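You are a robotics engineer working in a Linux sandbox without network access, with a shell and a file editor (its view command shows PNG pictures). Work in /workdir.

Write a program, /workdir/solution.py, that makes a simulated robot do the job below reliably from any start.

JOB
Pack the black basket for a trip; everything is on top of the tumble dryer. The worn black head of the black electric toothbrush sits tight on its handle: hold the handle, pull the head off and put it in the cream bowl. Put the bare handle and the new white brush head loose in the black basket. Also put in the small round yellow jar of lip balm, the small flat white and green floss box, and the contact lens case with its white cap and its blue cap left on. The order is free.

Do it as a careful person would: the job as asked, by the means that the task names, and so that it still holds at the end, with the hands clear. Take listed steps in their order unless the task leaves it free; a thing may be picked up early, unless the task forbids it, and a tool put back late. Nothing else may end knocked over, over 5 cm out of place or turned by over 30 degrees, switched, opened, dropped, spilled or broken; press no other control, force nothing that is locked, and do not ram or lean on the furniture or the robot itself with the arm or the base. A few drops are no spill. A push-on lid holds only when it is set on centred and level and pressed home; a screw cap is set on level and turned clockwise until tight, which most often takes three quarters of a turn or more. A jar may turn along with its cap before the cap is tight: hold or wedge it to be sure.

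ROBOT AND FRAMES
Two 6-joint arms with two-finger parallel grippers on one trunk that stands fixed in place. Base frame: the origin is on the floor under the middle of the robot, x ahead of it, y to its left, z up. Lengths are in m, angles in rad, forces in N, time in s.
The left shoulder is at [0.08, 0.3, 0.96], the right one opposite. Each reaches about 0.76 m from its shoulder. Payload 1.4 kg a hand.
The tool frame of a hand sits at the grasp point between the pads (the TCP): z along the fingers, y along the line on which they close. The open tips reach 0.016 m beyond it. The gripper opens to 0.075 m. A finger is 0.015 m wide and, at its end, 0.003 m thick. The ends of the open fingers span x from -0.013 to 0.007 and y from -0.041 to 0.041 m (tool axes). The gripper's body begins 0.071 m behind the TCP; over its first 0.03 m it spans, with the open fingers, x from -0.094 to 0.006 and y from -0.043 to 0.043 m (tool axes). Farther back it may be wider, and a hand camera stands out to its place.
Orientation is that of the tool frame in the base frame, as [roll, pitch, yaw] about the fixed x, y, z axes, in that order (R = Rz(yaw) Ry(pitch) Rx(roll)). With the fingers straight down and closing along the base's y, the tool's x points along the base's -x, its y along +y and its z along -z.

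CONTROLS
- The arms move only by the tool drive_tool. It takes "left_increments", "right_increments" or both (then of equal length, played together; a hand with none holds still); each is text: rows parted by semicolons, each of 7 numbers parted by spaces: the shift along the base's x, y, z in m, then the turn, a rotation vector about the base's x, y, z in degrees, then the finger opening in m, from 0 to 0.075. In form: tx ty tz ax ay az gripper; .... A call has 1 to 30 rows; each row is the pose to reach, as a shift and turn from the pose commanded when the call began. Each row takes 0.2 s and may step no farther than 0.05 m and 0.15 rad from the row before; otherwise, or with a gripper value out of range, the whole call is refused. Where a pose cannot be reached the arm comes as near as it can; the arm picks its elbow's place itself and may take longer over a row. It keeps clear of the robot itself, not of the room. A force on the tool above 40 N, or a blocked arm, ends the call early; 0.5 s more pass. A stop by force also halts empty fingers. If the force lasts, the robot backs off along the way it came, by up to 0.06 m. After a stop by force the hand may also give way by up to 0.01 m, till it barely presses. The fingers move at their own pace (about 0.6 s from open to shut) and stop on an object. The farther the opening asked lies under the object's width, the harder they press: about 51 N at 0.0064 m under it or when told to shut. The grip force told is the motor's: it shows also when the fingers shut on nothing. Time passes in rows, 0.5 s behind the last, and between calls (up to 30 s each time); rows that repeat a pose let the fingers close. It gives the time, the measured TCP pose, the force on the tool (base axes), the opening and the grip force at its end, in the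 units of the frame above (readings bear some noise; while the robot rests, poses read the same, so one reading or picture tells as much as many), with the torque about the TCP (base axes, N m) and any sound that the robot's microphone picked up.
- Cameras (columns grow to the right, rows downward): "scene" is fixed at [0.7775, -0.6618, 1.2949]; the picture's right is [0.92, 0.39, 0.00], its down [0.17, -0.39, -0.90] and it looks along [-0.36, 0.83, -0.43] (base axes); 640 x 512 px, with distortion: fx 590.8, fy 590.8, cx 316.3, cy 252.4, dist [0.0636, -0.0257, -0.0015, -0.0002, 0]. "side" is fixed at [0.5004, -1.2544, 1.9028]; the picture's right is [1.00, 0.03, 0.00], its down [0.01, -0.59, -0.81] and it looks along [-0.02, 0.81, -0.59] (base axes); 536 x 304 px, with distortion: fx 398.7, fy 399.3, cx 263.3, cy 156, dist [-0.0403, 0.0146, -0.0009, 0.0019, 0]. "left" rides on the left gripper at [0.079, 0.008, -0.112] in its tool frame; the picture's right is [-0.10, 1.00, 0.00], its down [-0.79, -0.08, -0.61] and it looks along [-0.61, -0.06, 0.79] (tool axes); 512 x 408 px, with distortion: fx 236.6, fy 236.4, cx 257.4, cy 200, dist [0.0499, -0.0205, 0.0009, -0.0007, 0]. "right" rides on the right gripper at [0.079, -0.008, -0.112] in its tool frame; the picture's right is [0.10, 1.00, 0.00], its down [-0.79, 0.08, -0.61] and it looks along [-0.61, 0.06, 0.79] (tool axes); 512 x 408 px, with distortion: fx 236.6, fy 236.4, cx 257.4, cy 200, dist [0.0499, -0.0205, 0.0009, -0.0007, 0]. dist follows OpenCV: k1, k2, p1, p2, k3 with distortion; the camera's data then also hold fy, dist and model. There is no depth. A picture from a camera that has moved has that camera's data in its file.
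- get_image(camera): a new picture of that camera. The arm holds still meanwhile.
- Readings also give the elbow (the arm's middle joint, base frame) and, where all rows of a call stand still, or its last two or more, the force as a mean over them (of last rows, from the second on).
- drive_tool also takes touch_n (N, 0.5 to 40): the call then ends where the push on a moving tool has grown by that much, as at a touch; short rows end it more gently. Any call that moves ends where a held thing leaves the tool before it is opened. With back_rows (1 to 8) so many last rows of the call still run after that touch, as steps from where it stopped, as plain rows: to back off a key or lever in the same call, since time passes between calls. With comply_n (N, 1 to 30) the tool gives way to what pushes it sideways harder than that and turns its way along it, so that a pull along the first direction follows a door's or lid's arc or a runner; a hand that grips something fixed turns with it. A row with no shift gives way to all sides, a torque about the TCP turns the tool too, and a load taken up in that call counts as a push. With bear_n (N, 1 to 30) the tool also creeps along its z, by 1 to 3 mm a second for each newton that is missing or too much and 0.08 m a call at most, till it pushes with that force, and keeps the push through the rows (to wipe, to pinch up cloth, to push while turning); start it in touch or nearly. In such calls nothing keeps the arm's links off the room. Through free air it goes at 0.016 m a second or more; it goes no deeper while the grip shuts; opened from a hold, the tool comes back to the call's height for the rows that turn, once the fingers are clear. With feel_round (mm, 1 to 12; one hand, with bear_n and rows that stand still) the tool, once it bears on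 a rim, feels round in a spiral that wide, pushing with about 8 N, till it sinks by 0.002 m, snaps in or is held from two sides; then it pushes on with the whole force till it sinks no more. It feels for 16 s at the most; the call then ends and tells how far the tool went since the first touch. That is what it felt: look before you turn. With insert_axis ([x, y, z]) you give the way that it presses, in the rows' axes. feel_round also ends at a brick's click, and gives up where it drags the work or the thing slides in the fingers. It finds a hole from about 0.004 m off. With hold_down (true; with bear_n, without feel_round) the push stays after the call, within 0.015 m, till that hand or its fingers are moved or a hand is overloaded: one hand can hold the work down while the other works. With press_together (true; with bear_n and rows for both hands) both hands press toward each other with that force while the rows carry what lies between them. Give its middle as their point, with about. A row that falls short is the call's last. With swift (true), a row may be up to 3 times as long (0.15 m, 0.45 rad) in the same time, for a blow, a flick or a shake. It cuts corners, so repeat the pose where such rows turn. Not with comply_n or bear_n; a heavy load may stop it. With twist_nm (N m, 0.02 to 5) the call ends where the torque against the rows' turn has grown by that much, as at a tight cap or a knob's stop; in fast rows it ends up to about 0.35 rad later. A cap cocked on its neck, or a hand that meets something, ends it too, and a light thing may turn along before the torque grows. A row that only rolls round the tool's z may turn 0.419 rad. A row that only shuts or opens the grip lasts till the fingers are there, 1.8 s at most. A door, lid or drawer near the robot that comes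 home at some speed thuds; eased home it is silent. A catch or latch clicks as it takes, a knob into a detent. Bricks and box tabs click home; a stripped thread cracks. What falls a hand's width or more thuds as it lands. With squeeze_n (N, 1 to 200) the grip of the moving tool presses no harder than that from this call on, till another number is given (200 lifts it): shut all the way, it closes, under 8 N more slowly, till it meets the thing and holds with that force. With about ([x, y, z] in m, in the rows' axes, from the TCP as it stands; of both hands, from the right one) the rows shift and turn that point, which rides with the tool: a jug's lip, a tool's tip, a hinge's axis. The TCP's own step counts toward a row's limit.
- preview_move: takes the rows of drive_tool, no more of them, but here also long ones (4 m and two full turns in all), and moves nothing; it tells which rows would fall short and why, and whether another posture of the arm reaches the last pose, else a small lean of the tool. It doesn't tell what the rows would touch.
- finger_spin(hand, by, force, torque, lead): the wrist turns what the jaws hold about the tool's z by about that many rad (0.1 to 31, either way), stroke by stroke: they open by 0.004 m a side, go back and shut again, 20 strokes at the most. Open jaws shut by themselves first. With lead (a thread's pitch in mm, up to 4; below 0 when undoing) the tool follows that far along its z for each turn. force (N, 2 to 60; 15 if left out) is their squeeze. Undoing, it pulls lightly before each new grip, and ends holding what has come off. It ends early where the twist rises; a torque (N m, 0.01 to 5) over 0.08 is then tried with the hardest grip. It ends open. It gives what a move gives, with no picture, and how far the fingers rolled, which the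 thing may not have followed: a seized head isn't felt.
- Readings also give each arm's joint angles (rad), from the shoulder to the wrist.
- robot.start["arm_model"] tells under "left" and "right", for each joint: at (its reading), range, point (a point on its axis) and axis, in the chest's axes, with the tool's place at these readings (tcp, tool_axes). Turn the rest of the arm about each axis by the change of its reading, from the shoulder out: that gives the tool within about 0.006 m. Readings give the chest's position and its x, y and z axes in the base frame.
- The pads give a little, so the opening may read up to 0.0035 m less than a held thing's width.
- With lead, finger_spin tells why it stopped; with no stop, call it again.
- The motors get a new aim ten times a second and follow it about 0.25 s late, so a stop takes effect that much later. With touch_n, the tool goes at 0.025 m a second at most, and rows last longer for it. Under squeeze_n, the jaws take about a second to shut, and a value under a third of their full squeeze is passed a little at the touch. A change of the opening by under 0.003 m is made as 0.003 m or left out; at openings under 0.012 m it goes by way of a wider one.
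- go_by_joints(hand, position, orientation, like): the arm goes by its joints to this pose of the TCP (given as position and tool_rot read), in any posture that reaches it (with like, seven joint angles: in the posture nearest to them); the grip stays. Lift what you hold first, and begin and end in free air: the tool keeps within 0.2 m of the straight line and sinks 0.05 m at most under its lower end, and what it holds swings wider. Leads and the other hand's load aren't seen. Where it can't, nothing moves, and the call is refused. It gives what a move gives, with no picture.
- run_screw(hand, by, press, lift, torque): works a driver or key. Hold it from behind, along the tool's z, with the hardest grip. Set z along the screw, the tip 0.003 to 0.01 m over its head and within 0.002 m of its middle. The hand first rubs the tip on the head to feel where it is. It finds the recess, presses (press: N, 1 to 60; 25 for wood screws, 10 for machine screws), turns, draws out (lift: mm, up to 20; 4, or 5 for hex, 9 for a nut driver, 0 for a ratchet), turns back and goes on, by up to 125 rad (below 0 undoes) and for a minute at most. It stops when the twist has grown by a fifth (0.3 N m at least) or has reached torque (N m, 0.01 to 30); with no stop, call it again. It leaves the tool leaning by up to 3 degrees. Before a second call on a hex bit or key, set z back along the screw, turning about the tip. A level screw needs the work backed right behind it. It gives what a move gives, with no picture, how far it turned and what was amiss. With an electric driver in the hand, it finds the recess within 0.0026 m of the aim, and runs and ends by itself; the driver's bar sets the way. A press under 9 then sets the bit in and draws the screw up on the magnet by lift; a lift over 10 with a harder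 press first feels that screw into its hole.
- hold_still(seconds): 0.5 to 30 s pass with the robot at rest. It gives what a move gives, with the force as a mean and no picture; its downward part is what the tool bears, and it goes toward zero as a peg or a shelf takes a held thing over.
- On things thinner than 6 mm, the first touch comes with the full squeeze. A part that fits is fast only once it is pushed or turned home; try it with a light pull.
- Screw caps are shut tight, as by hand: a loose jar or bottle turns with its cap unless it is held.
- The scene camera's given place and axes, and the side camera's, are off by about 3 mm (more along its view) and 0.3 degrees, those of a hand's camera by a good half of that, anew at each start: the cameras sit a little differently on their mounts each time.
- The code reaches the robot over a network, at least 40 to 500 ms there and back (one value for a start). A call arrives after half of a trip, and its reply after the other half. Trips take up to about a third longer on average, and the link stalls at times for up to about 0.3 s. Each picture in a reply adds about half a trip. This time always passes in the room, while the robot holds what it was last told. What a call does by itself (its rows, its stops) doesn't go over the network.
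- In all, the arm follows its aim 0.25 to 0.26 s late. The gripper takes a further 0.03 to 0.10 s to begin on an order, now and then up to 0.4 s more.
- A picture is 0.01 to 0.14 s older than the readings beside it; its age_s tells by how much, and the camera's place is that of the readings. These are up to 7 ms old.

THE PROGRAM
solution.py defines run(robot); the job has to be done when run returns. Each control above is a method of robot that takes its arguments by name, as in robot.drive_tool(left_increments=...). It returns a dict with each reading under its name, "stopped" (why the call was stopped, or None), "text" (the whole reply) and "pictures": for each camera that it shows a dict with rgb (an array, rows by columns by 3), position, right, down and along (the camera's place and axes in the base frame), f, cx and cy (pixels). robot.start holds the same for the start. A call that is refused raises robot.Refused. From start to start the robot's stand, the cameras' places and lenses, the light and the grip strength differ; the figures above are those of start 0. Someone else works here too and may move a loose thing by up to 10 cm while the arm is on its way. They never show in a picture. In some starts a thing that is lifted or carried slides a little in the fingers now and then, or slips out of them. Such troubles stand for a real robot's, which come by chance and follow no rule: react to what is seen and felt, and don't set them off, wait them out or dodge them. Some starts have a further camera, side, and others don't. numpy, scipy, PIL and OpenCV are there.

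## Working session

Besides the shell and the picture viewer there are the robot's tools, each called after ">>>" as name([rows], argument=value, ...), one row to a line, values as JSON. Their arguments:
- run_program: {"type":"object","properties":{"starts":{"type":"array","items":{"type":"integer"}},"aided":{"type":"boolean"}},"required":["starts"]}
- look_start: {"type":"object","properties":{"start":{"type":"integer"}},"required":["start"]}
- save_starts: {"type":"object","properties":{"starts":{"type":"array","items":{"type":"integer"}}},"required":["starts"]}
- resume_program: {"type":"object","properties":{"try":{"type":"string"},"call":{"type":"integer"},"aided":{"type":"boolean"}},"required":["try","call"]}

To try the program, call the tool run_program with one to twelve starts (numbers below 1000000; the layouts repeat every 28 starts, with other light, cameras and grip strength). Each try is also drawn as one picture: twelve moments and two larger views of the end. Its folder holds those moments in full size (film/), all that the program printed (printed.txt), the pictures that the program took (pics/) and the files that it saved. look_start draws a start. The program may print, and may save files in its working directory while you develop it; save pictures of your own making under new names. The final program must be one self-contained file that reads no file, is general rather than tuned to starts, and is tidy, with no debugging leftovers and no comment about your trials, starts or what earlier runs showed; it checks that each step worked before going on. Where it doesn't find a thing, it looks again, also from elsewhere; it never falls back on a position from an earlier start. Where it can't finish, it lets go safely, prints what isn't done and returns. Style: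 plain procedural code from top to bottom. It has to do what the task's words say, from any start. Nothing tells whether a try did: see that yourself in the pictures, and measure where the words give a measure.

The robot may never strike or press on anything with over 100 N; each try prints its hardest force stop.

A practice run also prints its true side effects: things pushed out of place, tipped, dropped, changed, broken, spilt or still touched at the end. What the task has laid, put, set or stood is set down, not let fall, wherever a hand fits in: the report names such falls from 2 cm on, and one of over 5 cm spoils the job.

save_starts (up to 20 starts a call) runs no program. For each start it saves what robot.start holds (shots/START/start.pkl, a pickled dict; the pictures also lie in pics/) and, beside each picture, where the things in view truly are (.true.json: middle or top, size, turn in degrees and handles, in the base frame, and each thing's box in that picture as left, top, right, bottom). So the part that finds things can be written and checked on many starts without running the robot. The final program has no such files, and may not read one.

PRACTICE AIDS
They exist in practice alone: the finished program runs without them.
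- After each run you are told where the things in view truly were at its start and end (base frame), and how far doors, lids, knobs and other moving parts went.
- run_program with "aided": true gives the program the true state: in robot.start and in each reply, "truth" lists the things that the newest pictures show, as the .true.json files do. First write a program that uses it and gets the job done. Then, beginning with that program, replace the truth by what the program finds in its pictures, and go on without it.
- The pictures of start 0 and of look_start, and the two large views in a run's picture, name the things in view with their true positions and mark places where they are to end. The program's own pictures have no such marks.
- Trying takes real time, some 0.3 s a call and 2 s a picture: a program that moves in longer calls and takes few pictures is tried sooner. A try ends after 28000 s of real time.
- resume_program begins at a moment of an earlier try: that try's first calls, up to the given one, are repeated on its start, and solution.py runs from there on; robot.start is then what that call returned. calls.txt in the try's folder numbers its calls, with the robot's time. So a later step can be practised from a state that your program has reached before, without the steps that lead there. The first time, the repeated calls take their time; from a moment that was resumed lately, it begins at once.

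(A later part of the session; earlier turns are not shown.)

View /workdir/dev/v.png

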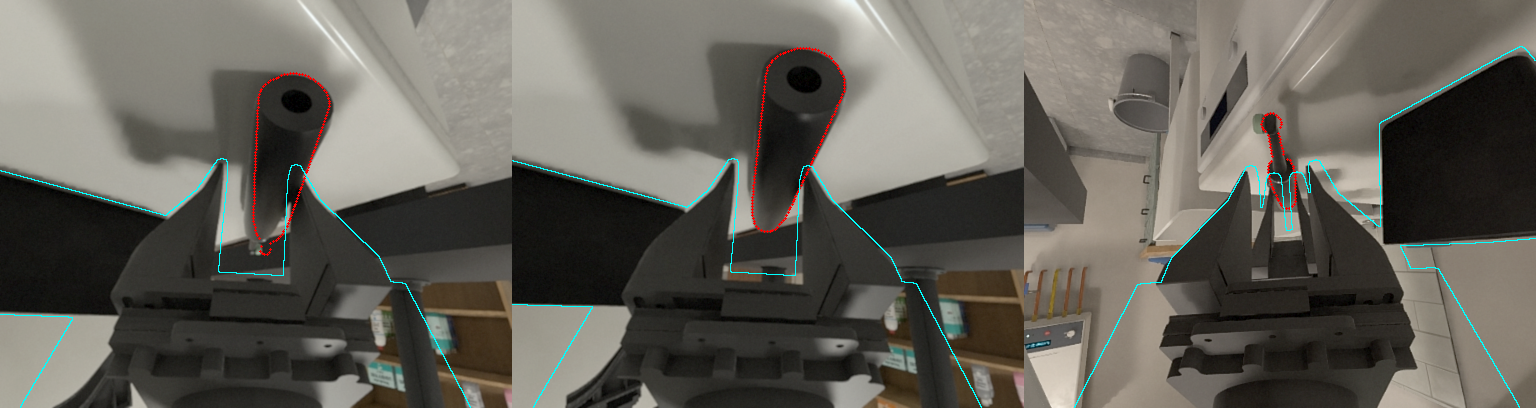

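>>> run_program(starts=[22,23,24], aided=true)

```text
start 22: the program ran to its end; ended at 442 s after 296 calls; force stops 0; side effects: toothbrush on the floor; toothbrush/cap on the floor; right basket was pushed out of place; picture: runs/015_start22/film.png
truly, at the start (base frame, m): electric toothbrush middle [0.506, 0.22, 0.866], turned -90.0 degrees; black brush basket top [0.48, 0.08, 0.853], turned 0.0 degrees; lip balm jar middle [0.54, -0.03, 0.863], turned -90.0 degrees; sealed floss box middle [0.47, 0.32, 0.858], turned -90.0 degrees; contact lens case middle [0.45, -0.04, 0.856], turned 0.0 degrees; new brush head middle [0.519, -0.131, 0.856], turned 0.0 degrees; worn brush head middle [0.389, 0.22, 0.865], turned -90.0 degrees; tumble dryer water tank middle [0.378, 0.308, 0.768], slid to 0.0 (shut 0.0, open 0.2); lather bowl middle [0.6, 0.32, 0.873], turned -90.0 degrees; tumble dryer start button middle [0.304, -0.135, 0.76], slid to -0.0 (shut 0.0, open 0.002); tumble dryer program dial middle [0.296, 0.125, 0.776], turned to 0.0 degrees (shut 0.0, open 315.0); black brush basket middle [0.48, 0.08, 0.895], turned 0.0 degrees; washing machine start button middle [0.324, 0.495, 0.76], slid to -0.0 (shut 0.0, open 0.002); white lens case cap middle [0.434, -0.04, 0.86], turned 0.0 degrees; blue lens case cap middle [0.466, -0.04, 0.86], turned 0.0 degrees; blue hand towel middle [0.581, 0.585, 0.858], its own corners [[0.428, 0.484, 0.855], [0.728, 0.484, 0.854], [0.729, 0.492, 0.863], [0.431, 0.493, 0.864]], 58% lying open
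truly, at the end (base frame, m): electric toothbrush middle [0.268, -0.053, 0.016], turned 8.0 degrees; black brush basket top [0.335, -0.085, 0.853], turned -48.0 degrees; lip balm jar middle [0.393, -0.119, 0.867], turned -116.0 degrees; sealed floss box middle [0.31, -0.072, 0.862], turned 132.0 degrees; new brush head middle [0.338, -0.054, 0.87], turned -134.0 degrees; tumble dryer water tank middle [0.378, 0.308, 0.768], slid to 0.0 (shut 0.0, open 0.2); white lens case cap middle [0.353, -0.116, 0.864], turned 66.0 degrees; lather bowl middle [0.6, 0.32, 0.873], turned -90.0 degrees; black brush basket middle [0.335, -0.085, 0.895], turned -48.0 degrees; blue lens case cap middle [0.366, -0.087, 0.864], turned 66.0 degrees; tumble dryer program dial middle [0.296, 0.125, 0.776], turned to 0.0 degrees (shut 0.0, open 315.0); tumble dryer start button middle [0.304, -0.135, 0.76], slid to -0.0 (shut 0.0, open 0.002); blue hand towel middle [0.581, 0.585, 0.858], its own corners [[0.428, 0.484, 0.855], [0.728, 0.484, 0.854], [0.729, 0.492, 0.863], [0.431, 0.493, 0.864]], 58% lying open
truly, parts that move: tumble dryer water tank slides from 0 (shut) to 200 (open) mm: 0 at the start, 0 to 0 on the way, 0 at the end; tumble dryer start button slides from 0 (shut) to 2 (open) mm: -0 at the start, -0 to -0 on the way, -0 at the end; tumble dryer program dial turns from 0 (shut) to 315 (open) degrees: 0 at the start, 0 to 0 on the way, 0 at the end; washing machine start button slides from 0 (shut) to 2 (open) mm: -0 at the start, -0 to -0 on the way, -0 at the end; tumble dryer power button slides from 0 (shut) to 2 (open) mm: -0 at the start, -0 to -0 on the way, -0 at the end
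Not done: the worn head is not known to be in the bowl.
Not done: the handle is not known to be in the basket.

start 23: the program ran to its end; ended at 492 s after 328 calls; force stops 0; side effects: none; picture: runs/015_start23/film.png
truly, at the start (base frame, m): electric toothbrush middle [0.506, 0.17, 0.866], turned -90.0 degrees; black brush basket top [0.48, 0.03, 0.853], turned 0.0 degrees; lip balm jar middle [0.54, -0.08, 0.863], turned -90.0 degrees; sealed floss box middle [0.47, 0.27, 0.858], turned -90.0 degrees; contact lens case middle [0.45, -0.09, 0.856], turned 0.0 degrees; new brush head middle [0.519, -0.181, 0.856], turned 0.0 degrees; tumble dryer water tank middle [0.378, 0.258, 0.768], slid to 0.0 (shut 0.0, open 0.2); worn brush head middle [0.389, 0.17, 0.865], turned -90.0 degrees; tumble dryer start button middle [0.304, -0.185, 0.76], slid to -0.0 (shut 0.0, open 0.002); washing machine start button middle [0.324, 0.445, 0.76], slid to -0.0 (shut 0.0, open 0.002); lather bowl middle [0.6, 0.27, 0.873], turned -90.0 degrees; white lens case cap middle [0.434, -0.09, 0.86], turned 0.0 degrees; blue lens case cap middle [0.466, -0.09, 0.86], turned 0.0 degrees; tumble dryer program dial middle [0.296, 0.075, 0.776], turned to 0.0 degrees (shut 0.0, open 315.0); tumble dryer power button middle [0.304, -0.08, 0.76], slid to -0.0 (shut 0.0, open 0.002); black brush basket middle [0.48, 0.03, 0.895], turned 0.0 degrees
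truly, at the end (base frame, m): electric toothbrush middle [0.475, 0.045, 0.89], turned 98.0 degrees; black brush basket top [0.479, 0.032, 0.853], turned 0.0 degrees; lip balm jar middle [0.526, 0.046, 0.868], turned -21.0 degrees; sealed floss box middle [0.445, 0.02, 0.862], turned 179.0 degrees; new brush head middle [0.452, 0.024, 0.876], turned 84.0 degrees; washing machine start button middle [0.324, 0.445, 0.76], slid to -0.0 (shut 0.0, open 0.002); tumble dryer water tank middle [0.378, 0.258, 0.768], slid to 0.0 (shut 0.0, open 0.2); tumble dryer start button middle [0.304, -0.185, 0.76], slid to -0.0 (shut 0.0, open 0.002); lather bowl middle [0.6, 0.27, 0.873], turned -90.0 degrees; blue hand towel middle [0.581, 0.535, 0.858], its own corners [[0.428, 0.434, 0.855], [0.728, 0.434, 0.854], [0.729, 0.442, 0.863], [0.431, 0.443, 0.864]], 58% lying open; tumble dryer power button middle [0.304, -0.08, 0.76], slid to -0.0 (shut 0.0, open 0.002); tumble dryer program dial middle [0.296, 0.075, 0.776], turned to 0.0 degrees (shut 0.0, open 315.0); black brush basket middle [0.479, 0.032, 0.895], turned 0.0 degrees; blue lens case cap middle [0.491, 0.045, 0.864], turned 88.0 degrees; white lens case cap middle [0.49, 0.013, 0.864], turned 88.0 degrees; tooth mug middle [0.7, -0.15, 0.898], turned -90.0 degrees
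truly, parts that move: tumble dryer water tank slides from 0 (shut) to 200 (open) mm: 0 at the start, 0 to 0 on the way, 0 at the end; tumble dryer start button slides from 0 (shut) to 2 (open) mm: -0 at the start, -0 to -0 on the way, -0 at the end; washing machine start button slides from 0 (shut) to 2 (open) mm: -0 at the start, -0 to -0 on the way, -0 at the end; tumble dryer program dial turns from 0 (shut) to 315 (open) degrees: 0 at the start, 0 to 0 on the way, 0 at the end; tumble dryer power button slides from 0 (shut) to 2 (open) mm: -0 at the start, -0 to -0 on the way, -0 at the end; toothbrush power button slides from 0 (shut) to 3 (open) mm: -0 at the start, -0 to -0 on the way, -0 at the end
Not done: the worn head is not known to be in the bowl.

start 24: the program ran to its end; ended at 447 s after 314 calls; force stops 0; side effects: toothbrush/cap on the floor; picture: runs/015_start24/film.png
truly, at the start (base frame, m): electric toothbrush middle [0.556, 0.12, 0.866], turned -90.0 degrees; black brush basket top [0.53, -0.02, 0.853], turned 0.0 degrees; lip balm jar middle [0.59, -0.13, 0.863], turned -90.0 degrees; sealed floss box middle [0.52, 0.22, 0.858], turned -90.0 degrees; contact lens case middle [0.5, -0.14, 0.856], turned 0.0 degrees; new brush head middle [0.569, -0.231, 0.856], turned 0.0 degrees; tumble dryer start button middle [0.354, -0.235, 0.76], slid to -0.0 (shut 0.0, open 0.002); tumble dryer water tank middle [0.428, 0.208, 0.768], slid to 0.0 (shut 0.0, open 0.2); washing machine start button middle [0.374, 0.395, 0.76], slid to -0.0 (shut 0.0, open 0.002); white lens case cap middle [0.484, -0.14, 0.86], turned 0.0 degrees; worn brush head middle [0.439, 0.12, 0.865], turned -90.0 degrees; blue lens case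 cap middle [0.516, -0.14, 0.86], turned 0.0 degrees; tumble dryer power button middle [0.354, -0.13, 0.76], slid to -0.0 (shut 0.0, open 0.002); washing machine power button middle [0.374, 0.5, 0.76], slid to -0.0 (shut 0.0, open 0.002); lather bowl middle [0.65, 0.22, 0.873], turned -90.0 degrees; blue hand towel middle [0.631, 0.485, 0.858], its own corners [[0.478, 0.384, 0.855], [0.778, 0.384, 0.854], [0.779, 0.392, 0.863], [0.481, 0.393, 0.864]], 58% lying open
truly, at the end (base frame, m): electric toothbrush middle [0.521, -0.026, 0.886], turned 77.0 degrees; black brush basket top [0.53, -0.02, 0.853], turned 0.0 degrees; lip balm jar middle [0.576, -0.002, 0.867], turned -14.0 degrees; sealed floss box middle [0.506, -0.027, 0.862], turned -177.0 degrees; new brush head middle [0.494, 0.01, 0.87], turned -84.0 degrees; tumble dryer start button middle [0.354, -0.235, 0.76], slid to -0.0 (shut 0.0, open 0.002); tumble dryer water tank middle [0.428, 0.208, 0.768], slid to 0.0 (shut 0.0, open 0.2); tumble dryer power button middle [0.354, -0.13, 0.76], slid to -0.0 (shut 0.0, open 0.002); blue hand towel middle [0.631, 0.485, 0.858], its own corners [[0.478, 0.384, 0.855], [0.778, 0.384, 0.854], [0.779, 0.392, 0.863], [0.481, 0.393, 0.864]], 58% lying open; lather bowl middle [0.65, 0.22, 0.873], turned -90.0 degrees; tumble dryer program dial middle [0.346, 0.025, 0.776], turned to 0.0 degrees (shut 0.0, open 315.0); black brush basket middle [0.53, -0.02, 0.895], turned 0.0 degrees; white lens case cap middle [0.543, -0.031, 0.864], turned 94.0 degrees; blue lens case cap middle [0.541, 0.001, 0.864], turned 94.0 degrees
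truly, parts that move: tumble dryer start button slides from 0 (shut) to 2 (open) mm: -0 at the start, -0 to -0 on the way, -0 at the end; tumble dryer water tank slides from 0 (shut) to 200 (open) mm: 0 at the start, 0 to 0 on the way, 0 at the end; washing machine start button slides from 0 (shut) to 2 (open) mm: -0 at the start, -0 to -0 on the way, -0 at the end; tumble dryer power button slides from 0 (shut) to 2 (open) mm: -0 at the start, -0 to -0 on the way, -0 at the end; washing machine power button slides from 0 (shut) to 2 (open) mm: -0 at the start, -0 to -0 on the way, -0 at the end; tumble dryer program dial turns from 0 (shut) to 315 (open) degrees: 0 at the start, 0 to 0 on the way, 0 at the end; toothbrush power button slides from 0 (shut) to 3 (open) mm: -0 at the start, -0 to 3 on the way, -0 at the end; tumble dryer door turns from 0 (shut) to 130 (open) degrees: 0 at the start, 0 to 0 on the way, 0 at the end
Not done: the worn head is not known to be in the bowl.
```

```bash
cd /workdir; ls; wc -l src/*.py; cat dev/build.py; cat dev/drops.py; cat dev/ev.sh
```

```text
dev
pics
runs
shots
solution.py
src
start0
  317 src/1_geometry.py
  355 src/2_vision.py
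  272 src/3_motion.py
  220 src/4_plans.py
  396 src/5_task.py
 1560 total
import glob,sys
files=sorted(glob.glob('/workdir/src/[0-9]_*.py'))
src=''.join(open(f).read() for f in files)
mode=sys.argv[1] if len(sys.argv)>1 else 'dev'
if mode=='final':
    src=''.join(l for l in src.splitlines(True) if not l.rstrip().endswith('#D')).rstrip()+'\n'
else:
    if mode!='dev': src+=open(mode).read()
    src+=open('/workdir/dev/harness.py').read()
compile(src,'solution.py','exec')
open('/workdir/solution.py','w').write(src)
print(len(src.splitlines()),'lines')


_follow = follow
_drops = {}
def follow(hand, path, step=ROW_STEP, **options):
    if hand in state["held"]:
        name = state["held"][hand][0]
        rng = np.random.default_rng(int(state["reading"]["time"] * 1000))
        path = np.array(path)
        high = np.nonzero(lowest(path, load_points(hand)) > rng.uniform(0.03, 0.06))[0]
        if _drops.get(name, 0) < 1 and len(high) and lowest(tool_pose(hand), load_points(hand)) < 0.03:
            _drops[name] = _drops.get(name, 0) + 1
            k = min(high[0] + rng.integers(0, 4), len(path) - 1)
            _follow(hand, path[:k + 1], step)
            log("DROP", name, tool_pose(hand))
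            set_gap(hand, finger_gap(hand) + 0.012)
            set_gap(hand, 0)
            return "dropped"
    return _follow(hand, path, step, **options)
#!/bin/bash
grep -E "STOP|LOST|Error|NOVESSEL|STILL|placed False|click|thud|SHORT|DROP" /workdir/runs/$1*/log.txt | cut -c15-190 | sed 's/\/log.txt//; s/_start/s/'
```

```bash
cd /workdir; cat src/1_geometry.py src/2_vision.py
```

```text
"""Pack the black basket and put the toothbrush's worn head in the cream bowl.

Things are found by fitting their outlines to the hand cameras' pictures. The
basket's outline also tells how far each arm's joints lie from their readings.
Poses are 4 x 4 matrices in the base frame; lengths are in m, angles in rad.
"""
import cv2
import numpy as np
from scipy.spatial import cKDTree
from scipy.spatial.transform import Rotation

HANDS = ("left", "right")
DEG = np.pi / 180
JOINTS = [0, 1, 3, 4, 5, 6]
APPLIANCE_HEIGHT = 0.85
WORK_X = (0.28, 0.82)
WORK_Y = (-0.42, 0.50)
FULL_OPEN = 0.075
ROW_STEP = 0.025
ROW_TURN = 0.12
FAR = 0.03
WALL = 0.003
FLOOR = 0.003
BLOCKED = 0.02
PULL = 0.16

# Where each thing goes, and the x and y aimed at in that vessel.
GOALS = {"floss": ("basket", -0.04, 0), "lip balm": ("basket", 0.058, 0.015), "lens case": ("basket", 0.01, 0),
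         "new head": ("basket", -0.02, 0.022), "worn head": ("bowl", 0, 0), "handle": ("basket", 0, -0.012)}
COLOURED = ("floss", "lip balm", "lens case")

state = {}


# ---------------------------------------------------------------- geometry

def shift(x=0.0, y=0.0, z=0.0):
    x, y, z = np.broadcast_arrays(x, y, z)
    pose = np.tile(np.eye(4), x.shape + (1, 1))
    pose[..., :3, 3] = np.stack([x, y, z], -1)
    return pose


def turn(axis, angle):
    angle = np.asarray(angle, float)
    i, j = {"x": (1, 2), "y": (2, 0), "z": (0, 1)}[axis]
    pose = np.tile(np.eye(4), angle.shape + (1, 1))
    pose[..., i, i] = pose[..., j, j] = np.cos(angle)
    pose[..., j, i] = np.sin(angle)
    pose[..., i, j] = -np.sin(angle)
    return pose


def twist(values):
    """The pose for a shift and a rotation vector."""
    values = np.asarray(values, float)
    pose = shift(values[..., 0], values[..., 1], values[..., 2])
    spins = Rotation.from_rotvec(values[..., 3:6].reshape(-1, 3).copy())
    pose[..., :3, :3] = spins.as_matrix().reshape(values.shape[:-1] + (3, 3))
    return pose


def difference(start, end):
    """Shift and rotation vector, in base axes, from one pose to another."""
    spin = Rotation.from_matrix(end[:3, :3] @ start[:3, :3].T).as_rotvec()
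    return np.r_[end[:3, 3] - start[:3, 3], spin]


def displaced(pose, values):
    """The pose shifted, and turned about its own origin, in base axes."""
    result = twist(values) @ pose
    result[..., :3, 3] = pose[..., :3, 3] + np.asarray(values)[..., :3]
    return result


def inv(pose):
    return np.linalg.inv(pose)


def moved(pose, points):
    return points @ np.swapaxes(pose[..., :3, :3], -1, -2) + pose[..., None, :3, 3]


def heading(pose):
    return np.arctan2(pose[..., 1, 0], pose[..., 0, 0])


def pointing(yaw, pitch, roll=0.0):
    """Fingers down, leaning ahead by pitch, rolled sideways, then turned by yaw."""
    return turn("z", yaw) @ turn("x", roll) @ turn("y", np.pi - np.asarray(pitch))


def combinations(*ranges):
    return [axis.ravel() for axis in np.meshgrid(*ranges, indexing="ij")]


def span(low, high, step):
    return np.arange(low, high + step / 2, step)


# ---------------------------------------------------------------- the things

def slab(half_length, half_width, corner, z, x=0.0):
    """Points round a level rectangle with rounded corners."""
    points = []
    for quarter, (sx, sy) in enumerate([(1, 1), (-1, 1), (-1, -1), (1, -1)]):
        for angle in (quarter + np.linspace(0, 1, 7)) * np.pi / 2:
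            points.append([x + sx * (half_length - corner) + corner * np.cos(angle),
                           sy * (half_width - corner) + corner * np.sin(angle), z])
    return np.array(points)


def upright(profile, x=0.0):
    """Points of a round upright body, from pairs of height and radius."""
    return np.concatenate([slab(radius, radius, radius, z, x) for z, radius in profile])


def lying(profile, z, x=0.0):
    """Points of a round body that lies along x, from pairs of place and radius."""
    return upright(profile)[:, [2, 0, 1]] + [x, 0, z]


def patch(start, end, half_width, z):
    """A grid of points on a level rectangle."""
    return np.transpose(combinations(np.linspace(start, end, 8), np.linspace(-half_width, half_width, 9), [z]))


def in_layers(lower, upper, count):
    return np.concatenate([lower + share * (upper - lower) for share in np.linspace(0, 1, count)])


HANDLE_AXIS = 0.015
HEAD_AXIS = 0.006
HEAD_ON_HANDLE = -0.116
HANDLE = [(-0.075, 0.0056), (-0.0706, 0.0118), (-0.045, 0.0137), (-0.01, 0.0135), (0.02, 0.0131),
          (0.0724, 0.012), (0.0754, 0.009)]
STEM = [(-0.029, 0.0031), (-0.005, 0.0041), (0.018, 0.005), (0.041, 0.006)]
TIP = [(-0.040, 0.002), (-0.038, 0.0047), (-0.034, 0.006), (-0.030, 0.0047), (-0.028, 0.002)]

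# parts: convex bodies with their colours; anchor: a point in the part that the colour mark
# picks out; size: half length, half width, corner radius, height, taper; period: the turn
# after which the thing looks the same; grips: place along x, the hand's yaw and its
# leeway in degrees, the width between the fingers and the best pitch in degrees.
THINGS = {
    "basket": dict(
        parts=[("black", in_layers(slab(0.0847, 0.040, 0.003, 0), slab(0.0943, 0.049, 0.005, 0.09), 2))],
        mark="jet", anchor=(0, 0, 0.045), size=(0.0945, 0.0495, 0.006, 0.09, 0.0095), period=180),
    "bowl": dict(
        parts=[("cream", upright([(0, 0.032), (0.022, 0.0423), (0.046, 0.0478)]))],
        signs=[("cream", patch(-0.025, 0.025, 0.025, 0.046), 0.65)], least=[0.6],
        mark="cream", anchor=(0, 0, 0.03), size=(0.048, 0.048, 0.048, 0.046, 0.014), period=0),
    "mug": dict(
        parts=[("teal", upright([(0, 0.0302), (0.096, 0.0338)]))],
        mark="teal", anchor=(0, 0, 0.05), size=(0.036, 0.036, 0.036, 0.097, 0), period=0),
    "lip balm": dict(
        parts=[("yellow", upright([(0.001, 0.0175), (0.026, 0.0175)]))],
        mark="yellow", anchor=(0, 0, 0.014), size=(0.018, 0.018, 0.018, 0.026, 0), period=0,
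        grips=[(0.0, 0, 180, 0.036, 25)]),
    "lens case": dict(
        parts=[("blue", upright([(0.005, 0.015), (0.016, 0.015)], 0.016)),
               ("white", upright([(0.011, 0.015), (0.016, 0.015)], -0.016))],
        least=[0.65, 0.5], mark="blue", anchor=(0.016, 0, 0.014), size=(0.031, 0.015, 0.015, 0.016, 0), period=360,
        grips=[(0.0, 0, 0, 0.028, 20), (0.0, 180, 0, 0.028, 20)]),
    "floss": dict(
        parts=[("green", np.concatenate([slab(0.004, 0.0205, 0.002, 0.0145, 0.0195),
                                         slab(0.002, 0.021, 0.002, 0.003, 0.023)])),
               ("white", slab(0.0195, 0.0195, 0.004, 0.015, -0.004))],
        signs=[("print", patch(0.003, 0.010, 0.012, 0.016), 0.0)], least=[0.65, 0.0],
        mark="green", anchor=(0.021, 0, 0.014), size=(0.025, 0.021, 0.004, 0.016, 0), period=360,
        grips=[(-0.005, 0, 0, 0.042, 20), (0.0, 180, 0, 0.042, 20),
               (0.0, 90, 0, 0.05, 20), (0.0, -90, 0, 0.05, 20)]),
    "new head": dict(
        parts=[("white", lying([(place, radius - 0.001) for place, radius in STEM], HEAD_AXIS + 0.001, -0.005))],
        signs=[("mint", patch(-0.041, -0.027, 0.012, HEAD_AXIS), 0.06),
               ("pale", patch(-0.03, 0.025, 0.011, HEAD_AXIS), 0.8)], least=[0.68],
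        mark="mint", anchor=(-0.034, 0, HEAD_AXIS), size=(0.041, 0.008, 0.006, 0.013, 0), period=360,
        grips=[(0.008, 0, 0, 0.0095, 20), (0.008, 180, 0, 0.0095, 20)]),
    "worn head": dict(
        parts=[("black", lying(STEM, HEAD_AXIS)), ("black", lying(TIP, HEAD_AXIS))],
        signs=[("mint", patch(-0.044, -0.024, 0.018, HEAD_AXIS), 0.02),
               ("light", patch(0.05, 0.062, 0.003, HEAD_AXIS), 0.7)],
        mark="black", anchor=(0.02, 0, HEAD_AXIS), size=(0.041, 0.008, 0.006, 0.013, 0), period=360,
        grips=[(0.008, 0, 0, 0.0095, 20), (0.008, 180, 0, 0.0095, 20)]),
    "handle": dict(
        parts=[("black", lying(HANDLE, HANDLE_AXIS))],
        signs=[("light", patch(side * 0.095, side * 0.115, 0.009, HANDLE_AXIS), 0.6) for side in (-1, 1)],
        mark="black", anchor=(0, 0, HANDLE_AXIS), size=(0.076, 0.014, 0.006, 0.028, 0), period=360,
        grips=[(0.005, 180, 0, 0.027, 20), (-0.005, 0, 0, 0.027, 20)]),
    "toothbrush": dict(
        parts=[("black", lying(HANDLE, HANDLE_AXIS)),
               ("dark", lying(STEM, HANDLE_AXIS, HEAD_ON_HANDLE)),
               ("dark", lying(TIP, HANDLE_AXIS, HEAD_ON_HANDLE))],
        mark="black", anchor=(-0.04, 0, HANDLE_AXIS), size=(0.117, 0.014, 0.006, 0.028, 0), middle=-0.041,
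        period=360, grips=[(-0.045, 0, 0, 0.027, 32), (0.014, 180, 0, 0.027, 28)]),
}
# For the pull, the left hand has the toothbrush's head and the right hand its handle.
PULL_GRIPS = {"left": (-0.106, 0, 0, 0.01, 33), "right": (0.005, 180, 0, 0.027, 22)}


# ---------------------------------------------------------------- the arms

def forward(hand, angles):
    """The tool's pose at these joint angles."""
    model = state["arms"][hand]
    pose = state["chest"]
    for joint, angle in zip(JOINTS, np.moveaxis(angles, -1, 0)):
        axis, point = np.array(model["axis"][joint]), np.array(model["point"][joint])
        spin = np.multiply.outer(angle - model["at"][joint], np.r_[0, 0, 0, axis / np.linalg.norm(axis)])
        pose = pose @ twist(spin + np.r_[point, 0, 0, 0]) @ shift(*-point)
    tool = shift(*model["tcp"])
    tool[:3, :3] = Rotation.from_matrix(np.transpose(model["tool_axes"])).as_matrix()
    return pose @ tool


def posture(hand, poses):
    """Heading, shoulder, elbow and wrist angles of the linkage, and its stretch (1 is straight)."""
    model = state["arms"][hand]
    point, axis = np.array(model["point"]), np.array(model["axis"])
    upper, fore = np.linalg.norm(point[3] - point[1]), np.linalg.norm(point[4] - point[3])
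    crossing = point[6] + axis[6] * ((point[5] - point[6]) @ axis[6])
    local = inv(state["chest"]) @ poses
    wrist = moved(local, (np.array(model["tool_axes"]) @ (crossing - model["tcp"]))[None])[..., 0, :]
    yaw = np.arctan2(wrist[..., 1] - point[0, 1], wrist[..., 0] - point[0, 0])
    axes = turn("z", -yaw) @ local
    lean = np.arctan2(axes[..., 0, 2], -axes[..., 2, 2])
    side = np.arcsin(np.clip(axes[..., 1, 2], -1, 1))
    rest = turn("x", -side) @ turn("y", lean) @ axes
    roll = np.arctan2(-rest[..., 0, 1], rest[..., 1, 1])
    link = np.linalg.norm(crossing - point[4])
    out = (np.linalg.norm(wrist[..., :2] - point[0, :2], axis=-1)
           - np.linalg.norm(point[1, :2] - point[0, :2]) - link * np.sin(lean))
    up = wrist[..., 2] - point[1, 2] + link * np.cos(lean)
    reach = np.hypot(out, up)
    elbow = np.arccos(np.clip((reach ** 2 - upper ** 2 - fore ** 2) / (2 * upper * fore), -1, 1))
    shoulder = np.arctan2(out, up) - np.arctan2(fore * np.sin(elbow), upper + fore * np.cos(elbow))
    angles = np.stack([yaw, shoulder, elbow, np.pi - lean - shoulder - elbow, side, roll], -1)
    return angles, reach / (upper + fore)


def inverse(hand, poses):
    """Joint angles for tool poses, and how much room the arm has left there (below 0: none)."""
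    model = state["arms"][hand]
    axis, limits = np.array(model["axis"]), np.array(model["range"])[JOINTS]
    home = np.array(model["at"])[JOINTS]
    signs = np.sign([axis[0, 2], axis[1, 1], axis[3, 1], axis[4, 1], axis[5, 0], axis[6, 2]])
    linkage, stretch = posture(hand, poses)
    angles = home + signs * (linkage - posture(hand, forward(hand, home))[0])
    read = angles - joint_errors(hand)
    room = np.minimum(read - limits[:, 0], limits[:, 1] - read).min(-1) - 0.06
    return angles, np.minimum(room, (0.982 - stretch) * 5)


def arm_slice(hand):
    return slice(0, 6) if hand == "left" else slice(6, 12)


def joint_errors(hand):
    return state["estimate"][arm_slice(hand)]


def read_pose(hand):
    pose = shift(*state["reading"][hand + "_position"])
    pose[:3, :3] = Rotation.from_euler("xyz", state["reading"][hand + "_tool_rot"]).as_matrix()
    return pose


def read_angles(hand):
    return np.array(state["reading"][hand + "_joint angles"])[JOINTS]


def correction(hand, angles, errors):
    """Takes a pose that rides on the hand from where it is read to where it is."""
    return forward(hand, angles + errors) @ inv(forward(hand, angles))


def tool_pose(hand):
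    return correction(hand, read_angles(hand), joint_errors(hand)) @ read_pose(hand)


def finger_gap(hand):
    return state["reading"][hand + "_finger_gap"]


def top():
    """Height of the dryer's top."""
    return state["estimate"][12]


def on_top(x, y, yaw):
    return shift(x, y, top()) @ turn("z", yaw)


def begin(robot):
    """Sets up what is known at the start.

    The estimate holds six joint errors for each arm, the top's height and the basket's x, y and yaw.
    """
    start = robot.start
    chest = shift(*start["chest position"])
    chest[:3, :3] = np.transpose(start["chest axes"])
    state.clear()
    state.update(robot=robot, reading=start, arms=start["arm_model"], chest=chest,
                 estimate=np.r_[np.zeros(12), APPLIANCE_HEIGHT, 0, 0, 0],
                 spread=np.diag(np.r_[np.zeros(12), 0.004, 1, 1, 1] ** 2),
                 places={}, held={}, packed={}, commanded={}, gaps={}, widths={}, lost={},
                 resting=["mug", "bowl", "lip balm", "floss", "lens case", "toothbrush", "new head"])
    for hand in HANDS:
        angles = read_angles(hand)
        tool = forward(hand, angles)
        lever = np.transpose([difference(tool, forward(hand, angles + 1e-4 * unit))[:3] / 1e-4
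                              for unit in np.eye(6)])
        certainty = np.eye(6) / (3.5 * DEG) ** 2 + lever.T @ lever / 0.004 ** 2
        state["spread"][arm_slice(hand), arm_slice(hand)] = inv(certainty)
        state["commanded"][hand] = read_pose(hand)
        state["gaps"][hand] = FULL_OPEN


# ---------------------------------------------------------------- seeing

FINGER_TIP = np.array([(0.009, 0, 0.013), (0.009, 0.002, 0.013), (-0.001, 0, 0.013),
                       (0.009, 0.008, -0.019), (-0.03, 0, -0.019), (0.009, 0, -0.019)])
FINGER_ROOT = np.array([(0.009, 0.008, -0.019), (-0.03, 0, -0.019), (0.009, 0, -0.019),
                        (0.009, 0.024, -0.053), (0.008, 0.024, -0.072), (0.008, 0, -0.072),
                        (-0.06, 0, -0.045), (-0.06, 0.024, -0.075)])
PALM = np.array(combinations([-0.094, 0.009], [-0.05, 0.05], [-0.064, -0.13])).T
WRIST = np.array(combinations([-0.13, -0.01], [-0.04, 0.04], [-0.1, -0.28])).T
STALK = np.array(combinations([-0.02, 0.097], [-0.02, 0.02], [-0.095, -0.13])).T


def hand_bodies(gap):
    fingers = [(body + [0, gap / 2, 0]) * [1, side, 1] for body in (FINGER_TIP, FINGER_ROOT) for side in (-1, 1)]
    return fingers + [PALM]


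def pixels(view, points):
    """Where points, given in the camera's frame, lie in the picture."""
    lens = view["lens"]
    k1, k2, p1, p2, k3 = lens["dist"]
    depth = np.maximum(points[..., 2], 1e-3)
    x, y = np.clip(points[..., 0] / depth, -6, 6), np.clip(points[..., 1] / depth, -6, 6)
    r2 = np.minimum(x * x + y * y, 2.2)
    radial = 1 + r2 * (k1 + r2 * (k2 + r2 * k3))
< truncated lines 343-402 >
...moveaxis(smooth / (smooth.mean(2, keepdims=True) + 0.05 * white), 2, 0)
    view["marks"] = dict(
        jet=light < 0.26,
        black=light < 0.45,
        yellow=(red - blue > 0.4) & (green - blue > 0.2),
        blue=(blue - red > 0.6) & (blue - green > 0.35),
        green=(green - red > 0.25) & (green > blue - 0.03),
        teal=(green - red > 0.1) & (blue - red > 0.1) & (np.abs(blue - green) < 0.15),
        mint=(green - red > 0.07) & (green - blue > 0.03) & (light > 0.25),
        print=(green - red > 0.035) & (light > 0.25),
        pale=light > 0.3,
        light=light > 0.45,
        cream=(red - blue > 0.06) & (red - blue < 0.45) & (light > 0.3))
    view["light"] = light
    view["hidden"] = hidden
    return view


def colour_maps(view, name, hidden):
    return {colour: np.where(hidden, np.nan, view["colours"][colour]).astype(np.float32)
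            for colour, _ in THINGS[name]["parts"]}


def outline(view, name, relative, spacing):
    """Points along a thing's outline (in its own frame), with outward normals in the picture and colours."""
    hulls = []
    for colour, body in THINGS[name]["parts"]:
        points = ahead(moved(relative, body))
        if len(points) > 2:
            flat = points[:, :2] / points[:, 2:] * view["lens"]["f"]
            order = cv2.convexHull(flat.astype(np.float32), returnPoints=False)[:, 0]
            edges = np.roll(flat[order], -1, 0) - flat[order]
            lengths = np.linalg.norm(edges, axis=1) + 1e-9
            hulls.append((colour, points[order], flat[order], lengths, edges[:, ::-1] * [1, -1] / lengths[:, None]))
    spots, normals, colours = [np.zeros((0, 3))], [np.zeros((0, 2))], []
    for index, (colour, points, flat, lengths, outward) in enumerate(hulls):
        ends = np.r_[0, np.cumsum(lengths)]
        along = np.arange(spacing / 2, ends[-1], spacing)
        edge = np.searchsorted(ends, along) - 1
        share = ((along - ends[edge]) / lengths[edge])[:, None]
        first, second = points[edge], np.roll(points, -1, 0)[edge]
        share = share / second[:, 2:] / (share / second[:, 2:] + (1 - share) / first[:, 2:])
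        spot = first + share * (second - first)
        seen = spot[:, :2] / spot[:, 2:] * view["lens"]["f"]
        keep = np.abs(seen).max(1) < 0.8 * view["shape"][1]
        for other, (_, _, corners, _, sides) in enumerate(hulls):
            if other != index:
                keep &= (seen @ sides.T - (corners * sides).sum(1)).max(1) > 1
        spots.append(spot[keep])
        normals.append(outward[edge][keep])
        colours += [colour] * keep.sum()
    return moved(inv(relative), np.concatenate(spots)), np.concatenate(normals), np.array(colours, str)


def match_edges(view, maps, name, relative, reach):
    """For each outline point, the strongest edge of its colour within reach pixels (NaN if none)."""
    points, normals, colours = outline(view, name, relative, 3)
    spots = pixels(view, moved(relative, points))
    steps = span(-reach - 1.5, reach + 1.5, 0.5)
    profiles = np.full((len(points), len(steps)), np.nan)
    for colour, image in maps.items():
        mine = colours == colour
        profiles[mine] = sample(image, spots[mine, None] + normals[mine, None] * steps[:, None])
    drops = profiles[:, :-4] - profiles[:, 4:]
    if name == "bowl":
        shading = sample(view["colours"]["white"], spots[:, None] + normals[:, None] * steps[:, None])
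        drops += 0.4 * np.minimum(np.abs(shading[:, :-4] - shading[:, 4:]), 2.5)
    visible = np.isfinite(drops[:, drops.shape[1] // 2])
    drops = np.nan_to_num(drops, nan=-1)
    peaks = (drops[:, 1:-1] >= drops[:, :-2]) & (drops[:, 1:-1] >= drops[:, 2:]) & (drops[:, 2:] > 0) & (drops[:, :-2] > 0)
    nearness = 1 - 0.4 * np.abs(steps[3:-3]) / reach
    best = (drops[:, 1:-1] * peaks * nearness).argmax(1)
    before, peak, after = (drops[np.arange(len(best)), best + k] for k in range(3))
    offset = steps[3:-3][best] + 0.25 * (before - after) / np.minimum(before - 2 * peak + after, -1e-6)
    offset[~visible | (peak < 0.35) | ~peaks[np.arange(len(best)), best]] = np.nan
    return points, normals, colours, spots + normals * offset[:, None], visible


def fit_outline(view, maps, name, relative_of, prior, spread, start, reaches):
    """Fits the values that relative_of turns into the thing's pose in the camera's frame.

    Gives the values, their spread and, for each colour, the share of the visible outline that lies on
    edges and the share of the outline that is visible. One more value takes up the swelling by blur.
    """
    prior, values = np.r_[prior, 0.3], np.r_[start, 0.3]
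    certainty = np.diag(np.r_[np.zeros(len(start)), 1 / 0.5 ** 2])
    certainty[:-1, :-1] = inv(spread)
    for reach in reaches:
        points, normals, colours, edges, visible = match_edges(view, maps, name, relative_of(values[:-1]), reach)
        found = np.isfinite(edges[:, 0])

        def misses(guess):
            spots = pixels(view, moved(relative_of(guess[:-1]), points[found]))
            return ((spots - edges[found]) * normals[found]).sum(1) - guess[-1]

        miss = misses(values)
        slopes = np.transpose([(misses(values + 1e-5 * unit) - miss) / 1e-5 for unit in np.eye(len(values))])
        for _ in range(4):
            weights = np.where(colours[found] == "white", 0.1, 0.3) / (1 + (miss / max(0.8, reach / 3)) ** 2)
            normal = slopes.T @ (weights[:, None] * slopes) + certainty
            step = np.linalg.solve(normal, slopes.T @ (weights * miss) + certainty @ (values - prior))
            values, miss = values - step, miss - slopes @ step
    good = np.zeros(len(found), bool)
    good[found] = np.abs(miss) < np.where(np.isin(colours[found], ["white", "cream"]), 2.5, 1.6)
    parts = [colours == colour for colour in maps]
    quality = np.array([good[part].sum() / max(6, visible[part].sum()) for part in parts])
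    shown = np.array([visible[part].sum() / max(1, part.sum()) for part in parts])
    return values[:-1], inv(normal)[:-1, :-1], quality, shown


def signs_of(view, name, relative, hidden, unseen):
    """For each of a thing's signs, how far the share of its patch that shows it lies over the least share."""
    shares = []
    for mark, points, least in THINGS[name].get("signs", []):
        image = np.where(hidden, np.nan, view["marks"][mark]).astype(np.float32)
        values = sample(image, pixels(view, moved(relative, points)))
        values = values[np.isfinite(values)]
        shares.append(values.mean() - least if len(values) > len(points) / 2 else unseen)
    return np.array(shares + [0])


def sight_range(name):
    return 0.55 if THINGS[name]["size"][3] > 0.04 else 0.4


def guesses(view, maps, name, hidden, near):
    """The most likely x, y and yaw of a thing that rests on the top, best first."""
    thing = THINGS[name]
    step = 0.008 if thing["size"][3] > 0.04 else 0.003
    anchor = np.array(thing["anchor"], float)
    xs, ys = span(*WORK_X, step), span(*WORK_Y, step)
    grid = np.transpose(combinations(xs, ys, [top() + anchor[2]]))
    taken = hidden.copy()
    for other, pose in state["places"].items():
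        if other in view["seen"] and other != name:
            taken |= footprint(view, [thing_points(other)], pose, 5)
    mark = (view["marks"][thing["mark"]] & ~taken).astype(np.float32)
    seeds = sample(mark, pixels(view, moved(inv(view["camera"]), grid))) > 0.5
    if thing["mark"] == "mint":
        seeds = cv2.dilate(seeds.reshape(len(xs), -1).astype(np.uint8), np.ones((5, 5), np.uint8)).ravel() > 0
    if near is not None:
        seeds &= np.linalg.norm(grid - moved(near, anchor[None]), axis=1) < 0.03
    grid = grid[seeds & (np.linalg.norm(grid - view["camera"][:3, 3], axis=1) < sight_range(name))]
    cells = np.unique(np.floor(grid[:, :2] / 0.06), axis=0, return_inverse=True)[1].ravel()
    yaws = np.arange(0, max(thing["period"], 1), 20) * DEG
    if near is not None and thing["period"] and thing["size"][0] > 0.05:
        yaws = heading(near) + np.array([-20, 0, 20]) * DEG
    fine = np.array([-8, -4, 0, 4, 8] if thing["period"] else [0]) * DEG
    weights = {colour: 0.4 if colour == "white" else 1 for colour in maps}
    results = []
    for cell in np.unique(cells):
        spots = grid[cells == cell]
        for yaw in yaws:
            relative = inv(view["camera"]) @ shift(*spots.mean(0)) @ turn("z", yaw) @ shift(*-anchor)
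            extent = view["lens"]["f"] * thing["size"][0] / max(relative[2, 3], 0.05)
            points, normals, colours = outline(view, name, relative, max(extent / 9, 2))
            if len(points) < 12:
                continue
            outward = np.c_[normals, np.zeros(len(normals))] @ relative[:3, :3] * step
            x, spin = combinations(np.arange(len(spots)), yaw + fine)
            poses = shift(*spots[x].T) @ turn("z", spin) @ shift(*-anchor)
            relatives = (inv(view["camera"]) @ poses).astype(np.float32)
            scores = 0
            for colour, image in maps.items():
                mine = colours == colour
                inner, outer = (sample(image, pixels(view, moved(relatives, probes.astype(np.float32))))
                                for probes in (points[mine] - outward[mine], points[mine] + outward[mine]))
                contrast = np.nan_to_num(np.clip(inner - outer, -1, 1), nan=0.2).sum(1) / max(mine.sum(), 1)
                scores = scores + contrast * weights[colour]
            best = scores.argmax()
            results.append((scores[best] / sum(weights.values()), *poses[best, :2, 3], spin[best]))
    chosen = []
    for score, *place in sorted(results, reverse=True):
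        distinct = all(np.abs(np.subtract(place, other) / [0.01, 0.01, 0.3]).max() > 1 for other in chosen)
        if score > 0.25 and distinct and len(chosen) < 6:
            chosen.append(np.array(place))
    return chosen


def out_of_sight(view, name):
    """Pixels that tell nothing about a thing on the top: the hands, their loads and the vessels."""
    hidden = view["hidden"].copy()
    for hand, (load, pose) in state["held"].items():
        hidden |= footprint(view, [body for _, body in THINGS[load]["parts"]], tool_pose(hand) @ pose, 8)
    if name != "basket" and "basket" in state["places"]:
        hidden |= footprint(view, [THINGS["basket"]["parts"][0][1]], state["places"]["basket"], 3)
    if name in ("worn head", "new head") and "worn head" in state["packed"]:
        hidden |= footprint(view, [upright([(0, 0.035), (0.046, 0.055), (0.065, 0.055)])], state["places"]["bowl"], 3)
    return hidden


def in_sight(view, name, pose):
    """The share of a thing at this pose that the picture would show."""
    points = moved(inv(view["camera"]) @ pose, thing_points(name))
    if points[:, 2].min() < 0.03 or np.linalg.norm(points.mean(0)) > sight_range(name):
        return 0.0
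    return np.mean(sample((~out_of_sight(view, name)).astype(np.float32), pixels(view, points)) > 0.5)


def spot(view, name, near=None):
    """The pose of a thing that rests on the top, or None if this picture does not show it there."""
    hidden = out_of_sight(view, name)
    maps = colour_maps(view, name, hidden)
    to_camera = inv(view["camera"])
    spread = np.diag([0.006, 0.006, 0.15 if THINGS[name]["period"] else 1e-3]) ** 2
    starts = guesses(view, maps, name, hidden, near)
    if near is not None:
        starts.insert(0, np.r_[near[:2, 3], heading(near)])
    least = THINGS[name].get("least", 0.65)
    best, best_score = None, 0
    for start in starts:
        place, _, quality, visible = fit_outline(view, maps, name, lambda values: to_camera @ on_top(*values),
                                                 start, spread, start, (7, 5, 4, 3, 3))
        signs = signs_of(view, name, to_camera @ on_top(*place), hidden, -1 if near is None else 0)
        score = (quality * (0.7 + 0.3 * visible)).mean() + 0.5 * np.minimum(signs, 0.4).sum()
        state.setdefault("trace", []).append((name, place, quality, visible, signs, score))  #D
        shown = visible.min() > 0.55 if near is None else visible[0] > 0.25 and visible.min() > 0.1
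        sound = shown and (quality >= least).all() and signs.min() >= 0
        if sound and score > best_score + 0.02:
            best, best_score = on_top(*place), score
    return best


def shows_inside(view, name):
    """Whether a thing's colour shows in the opening of its vessel, where that colour tells it apart."""
    if name not in COLOURED + ("worn head",) or GOALS[name][0] not in view["seen"]:
        return False
    vessel = GOALS[name][0]
    length, width, corner, height, _ = THINGS[vessel]["size"]
    rim = slab(length - 0.006, width - 0.006, max(corner - 0.006, 0), height)
    opening = footprint(view, [rim], state["places"][vessel], 0) & ~view["hidden"]
    return (view["marks"]["jet" if name == "worn head" else THINGS[name]["mark"]] & opening).sum() >= 12


def sight_basket(view):
    """Updates the basket's place and the joint errors from the basket's outline; tells if it showed."""
    hand = view["name"]
    hidden = out_of_sight(view, "basket")
    maps = colour_maps(view, "basket", hidden)
    angles, tool = read_angles(hand), read_pose(hand)
    lens_on_tool = inv(tool) @ view["read"]

    def relative_of(values):
        camera = correction(hand, angles, values[arm_slice(hand)]) @ tool @ twist(values[16:]) @ lens_on_tool
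        return inv(camera) @ shift(*values[13:15], values[12]) @ turn("z", values[15])

    def attempt(place, loose, reaches):
        prior = np.r_[state["estimate"][:13], place, np.zeros(6)]
        spread = np.diag(np.r_[np.zeros(16), [0.0013] * 3, [0.004] * 3] ** 2)
        spread[:16, :16] = state["spread"] + np.diag(np.r_[[0.0015] * 12, 0, 0.0007, 0.0007, 0.004] ** 2)
        if loose:
            spread[13:16, :] = spread[:, 13:16] = 0
            spread[13:16, 13:16] = np.diag([0.05, 0.05, 0.5]) ** 2
        values, after, [quality], [visible] = fit_outline(view, maps, "basket", relative_of, prior, spread, prior, reaches)
        surprise = (values - prior) @ np.linalg.solve(spread, values - prior)
        state.setdefault("trace", []).append(("basket", values[13:16], quality, visible, surprise, loose))  #D
        if quality < 0.65 or visible < (0.4 if loose else 0.25) or surprise > 35:
            return False
        state["estimate"], state["spread"] = values[:16], after[:16, :16]
        state["places"]["basket"] = on_top(*values[13:16])
        view["camera"] = correction(hand, angles, joint_errors(hand)) @ view["read"]
        return True

    unsure = np.sqrt(np.trace(state["spread"][arm_slice(hand), arm_slice(hand)])) > 4.5 * DEG
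    wide = (24, 16, 12, 8, 5, 3, 3)
    if "basket" in state["places"]:
        if any(attempt(state["estimate"][13:], False, wide[first:]) for first in ([0] if unsure else [3, 1])):
            return True
    return any(attempt(place, True, wide) for place in guesses(view, maps, "basket", hidden, None)[:2])
```

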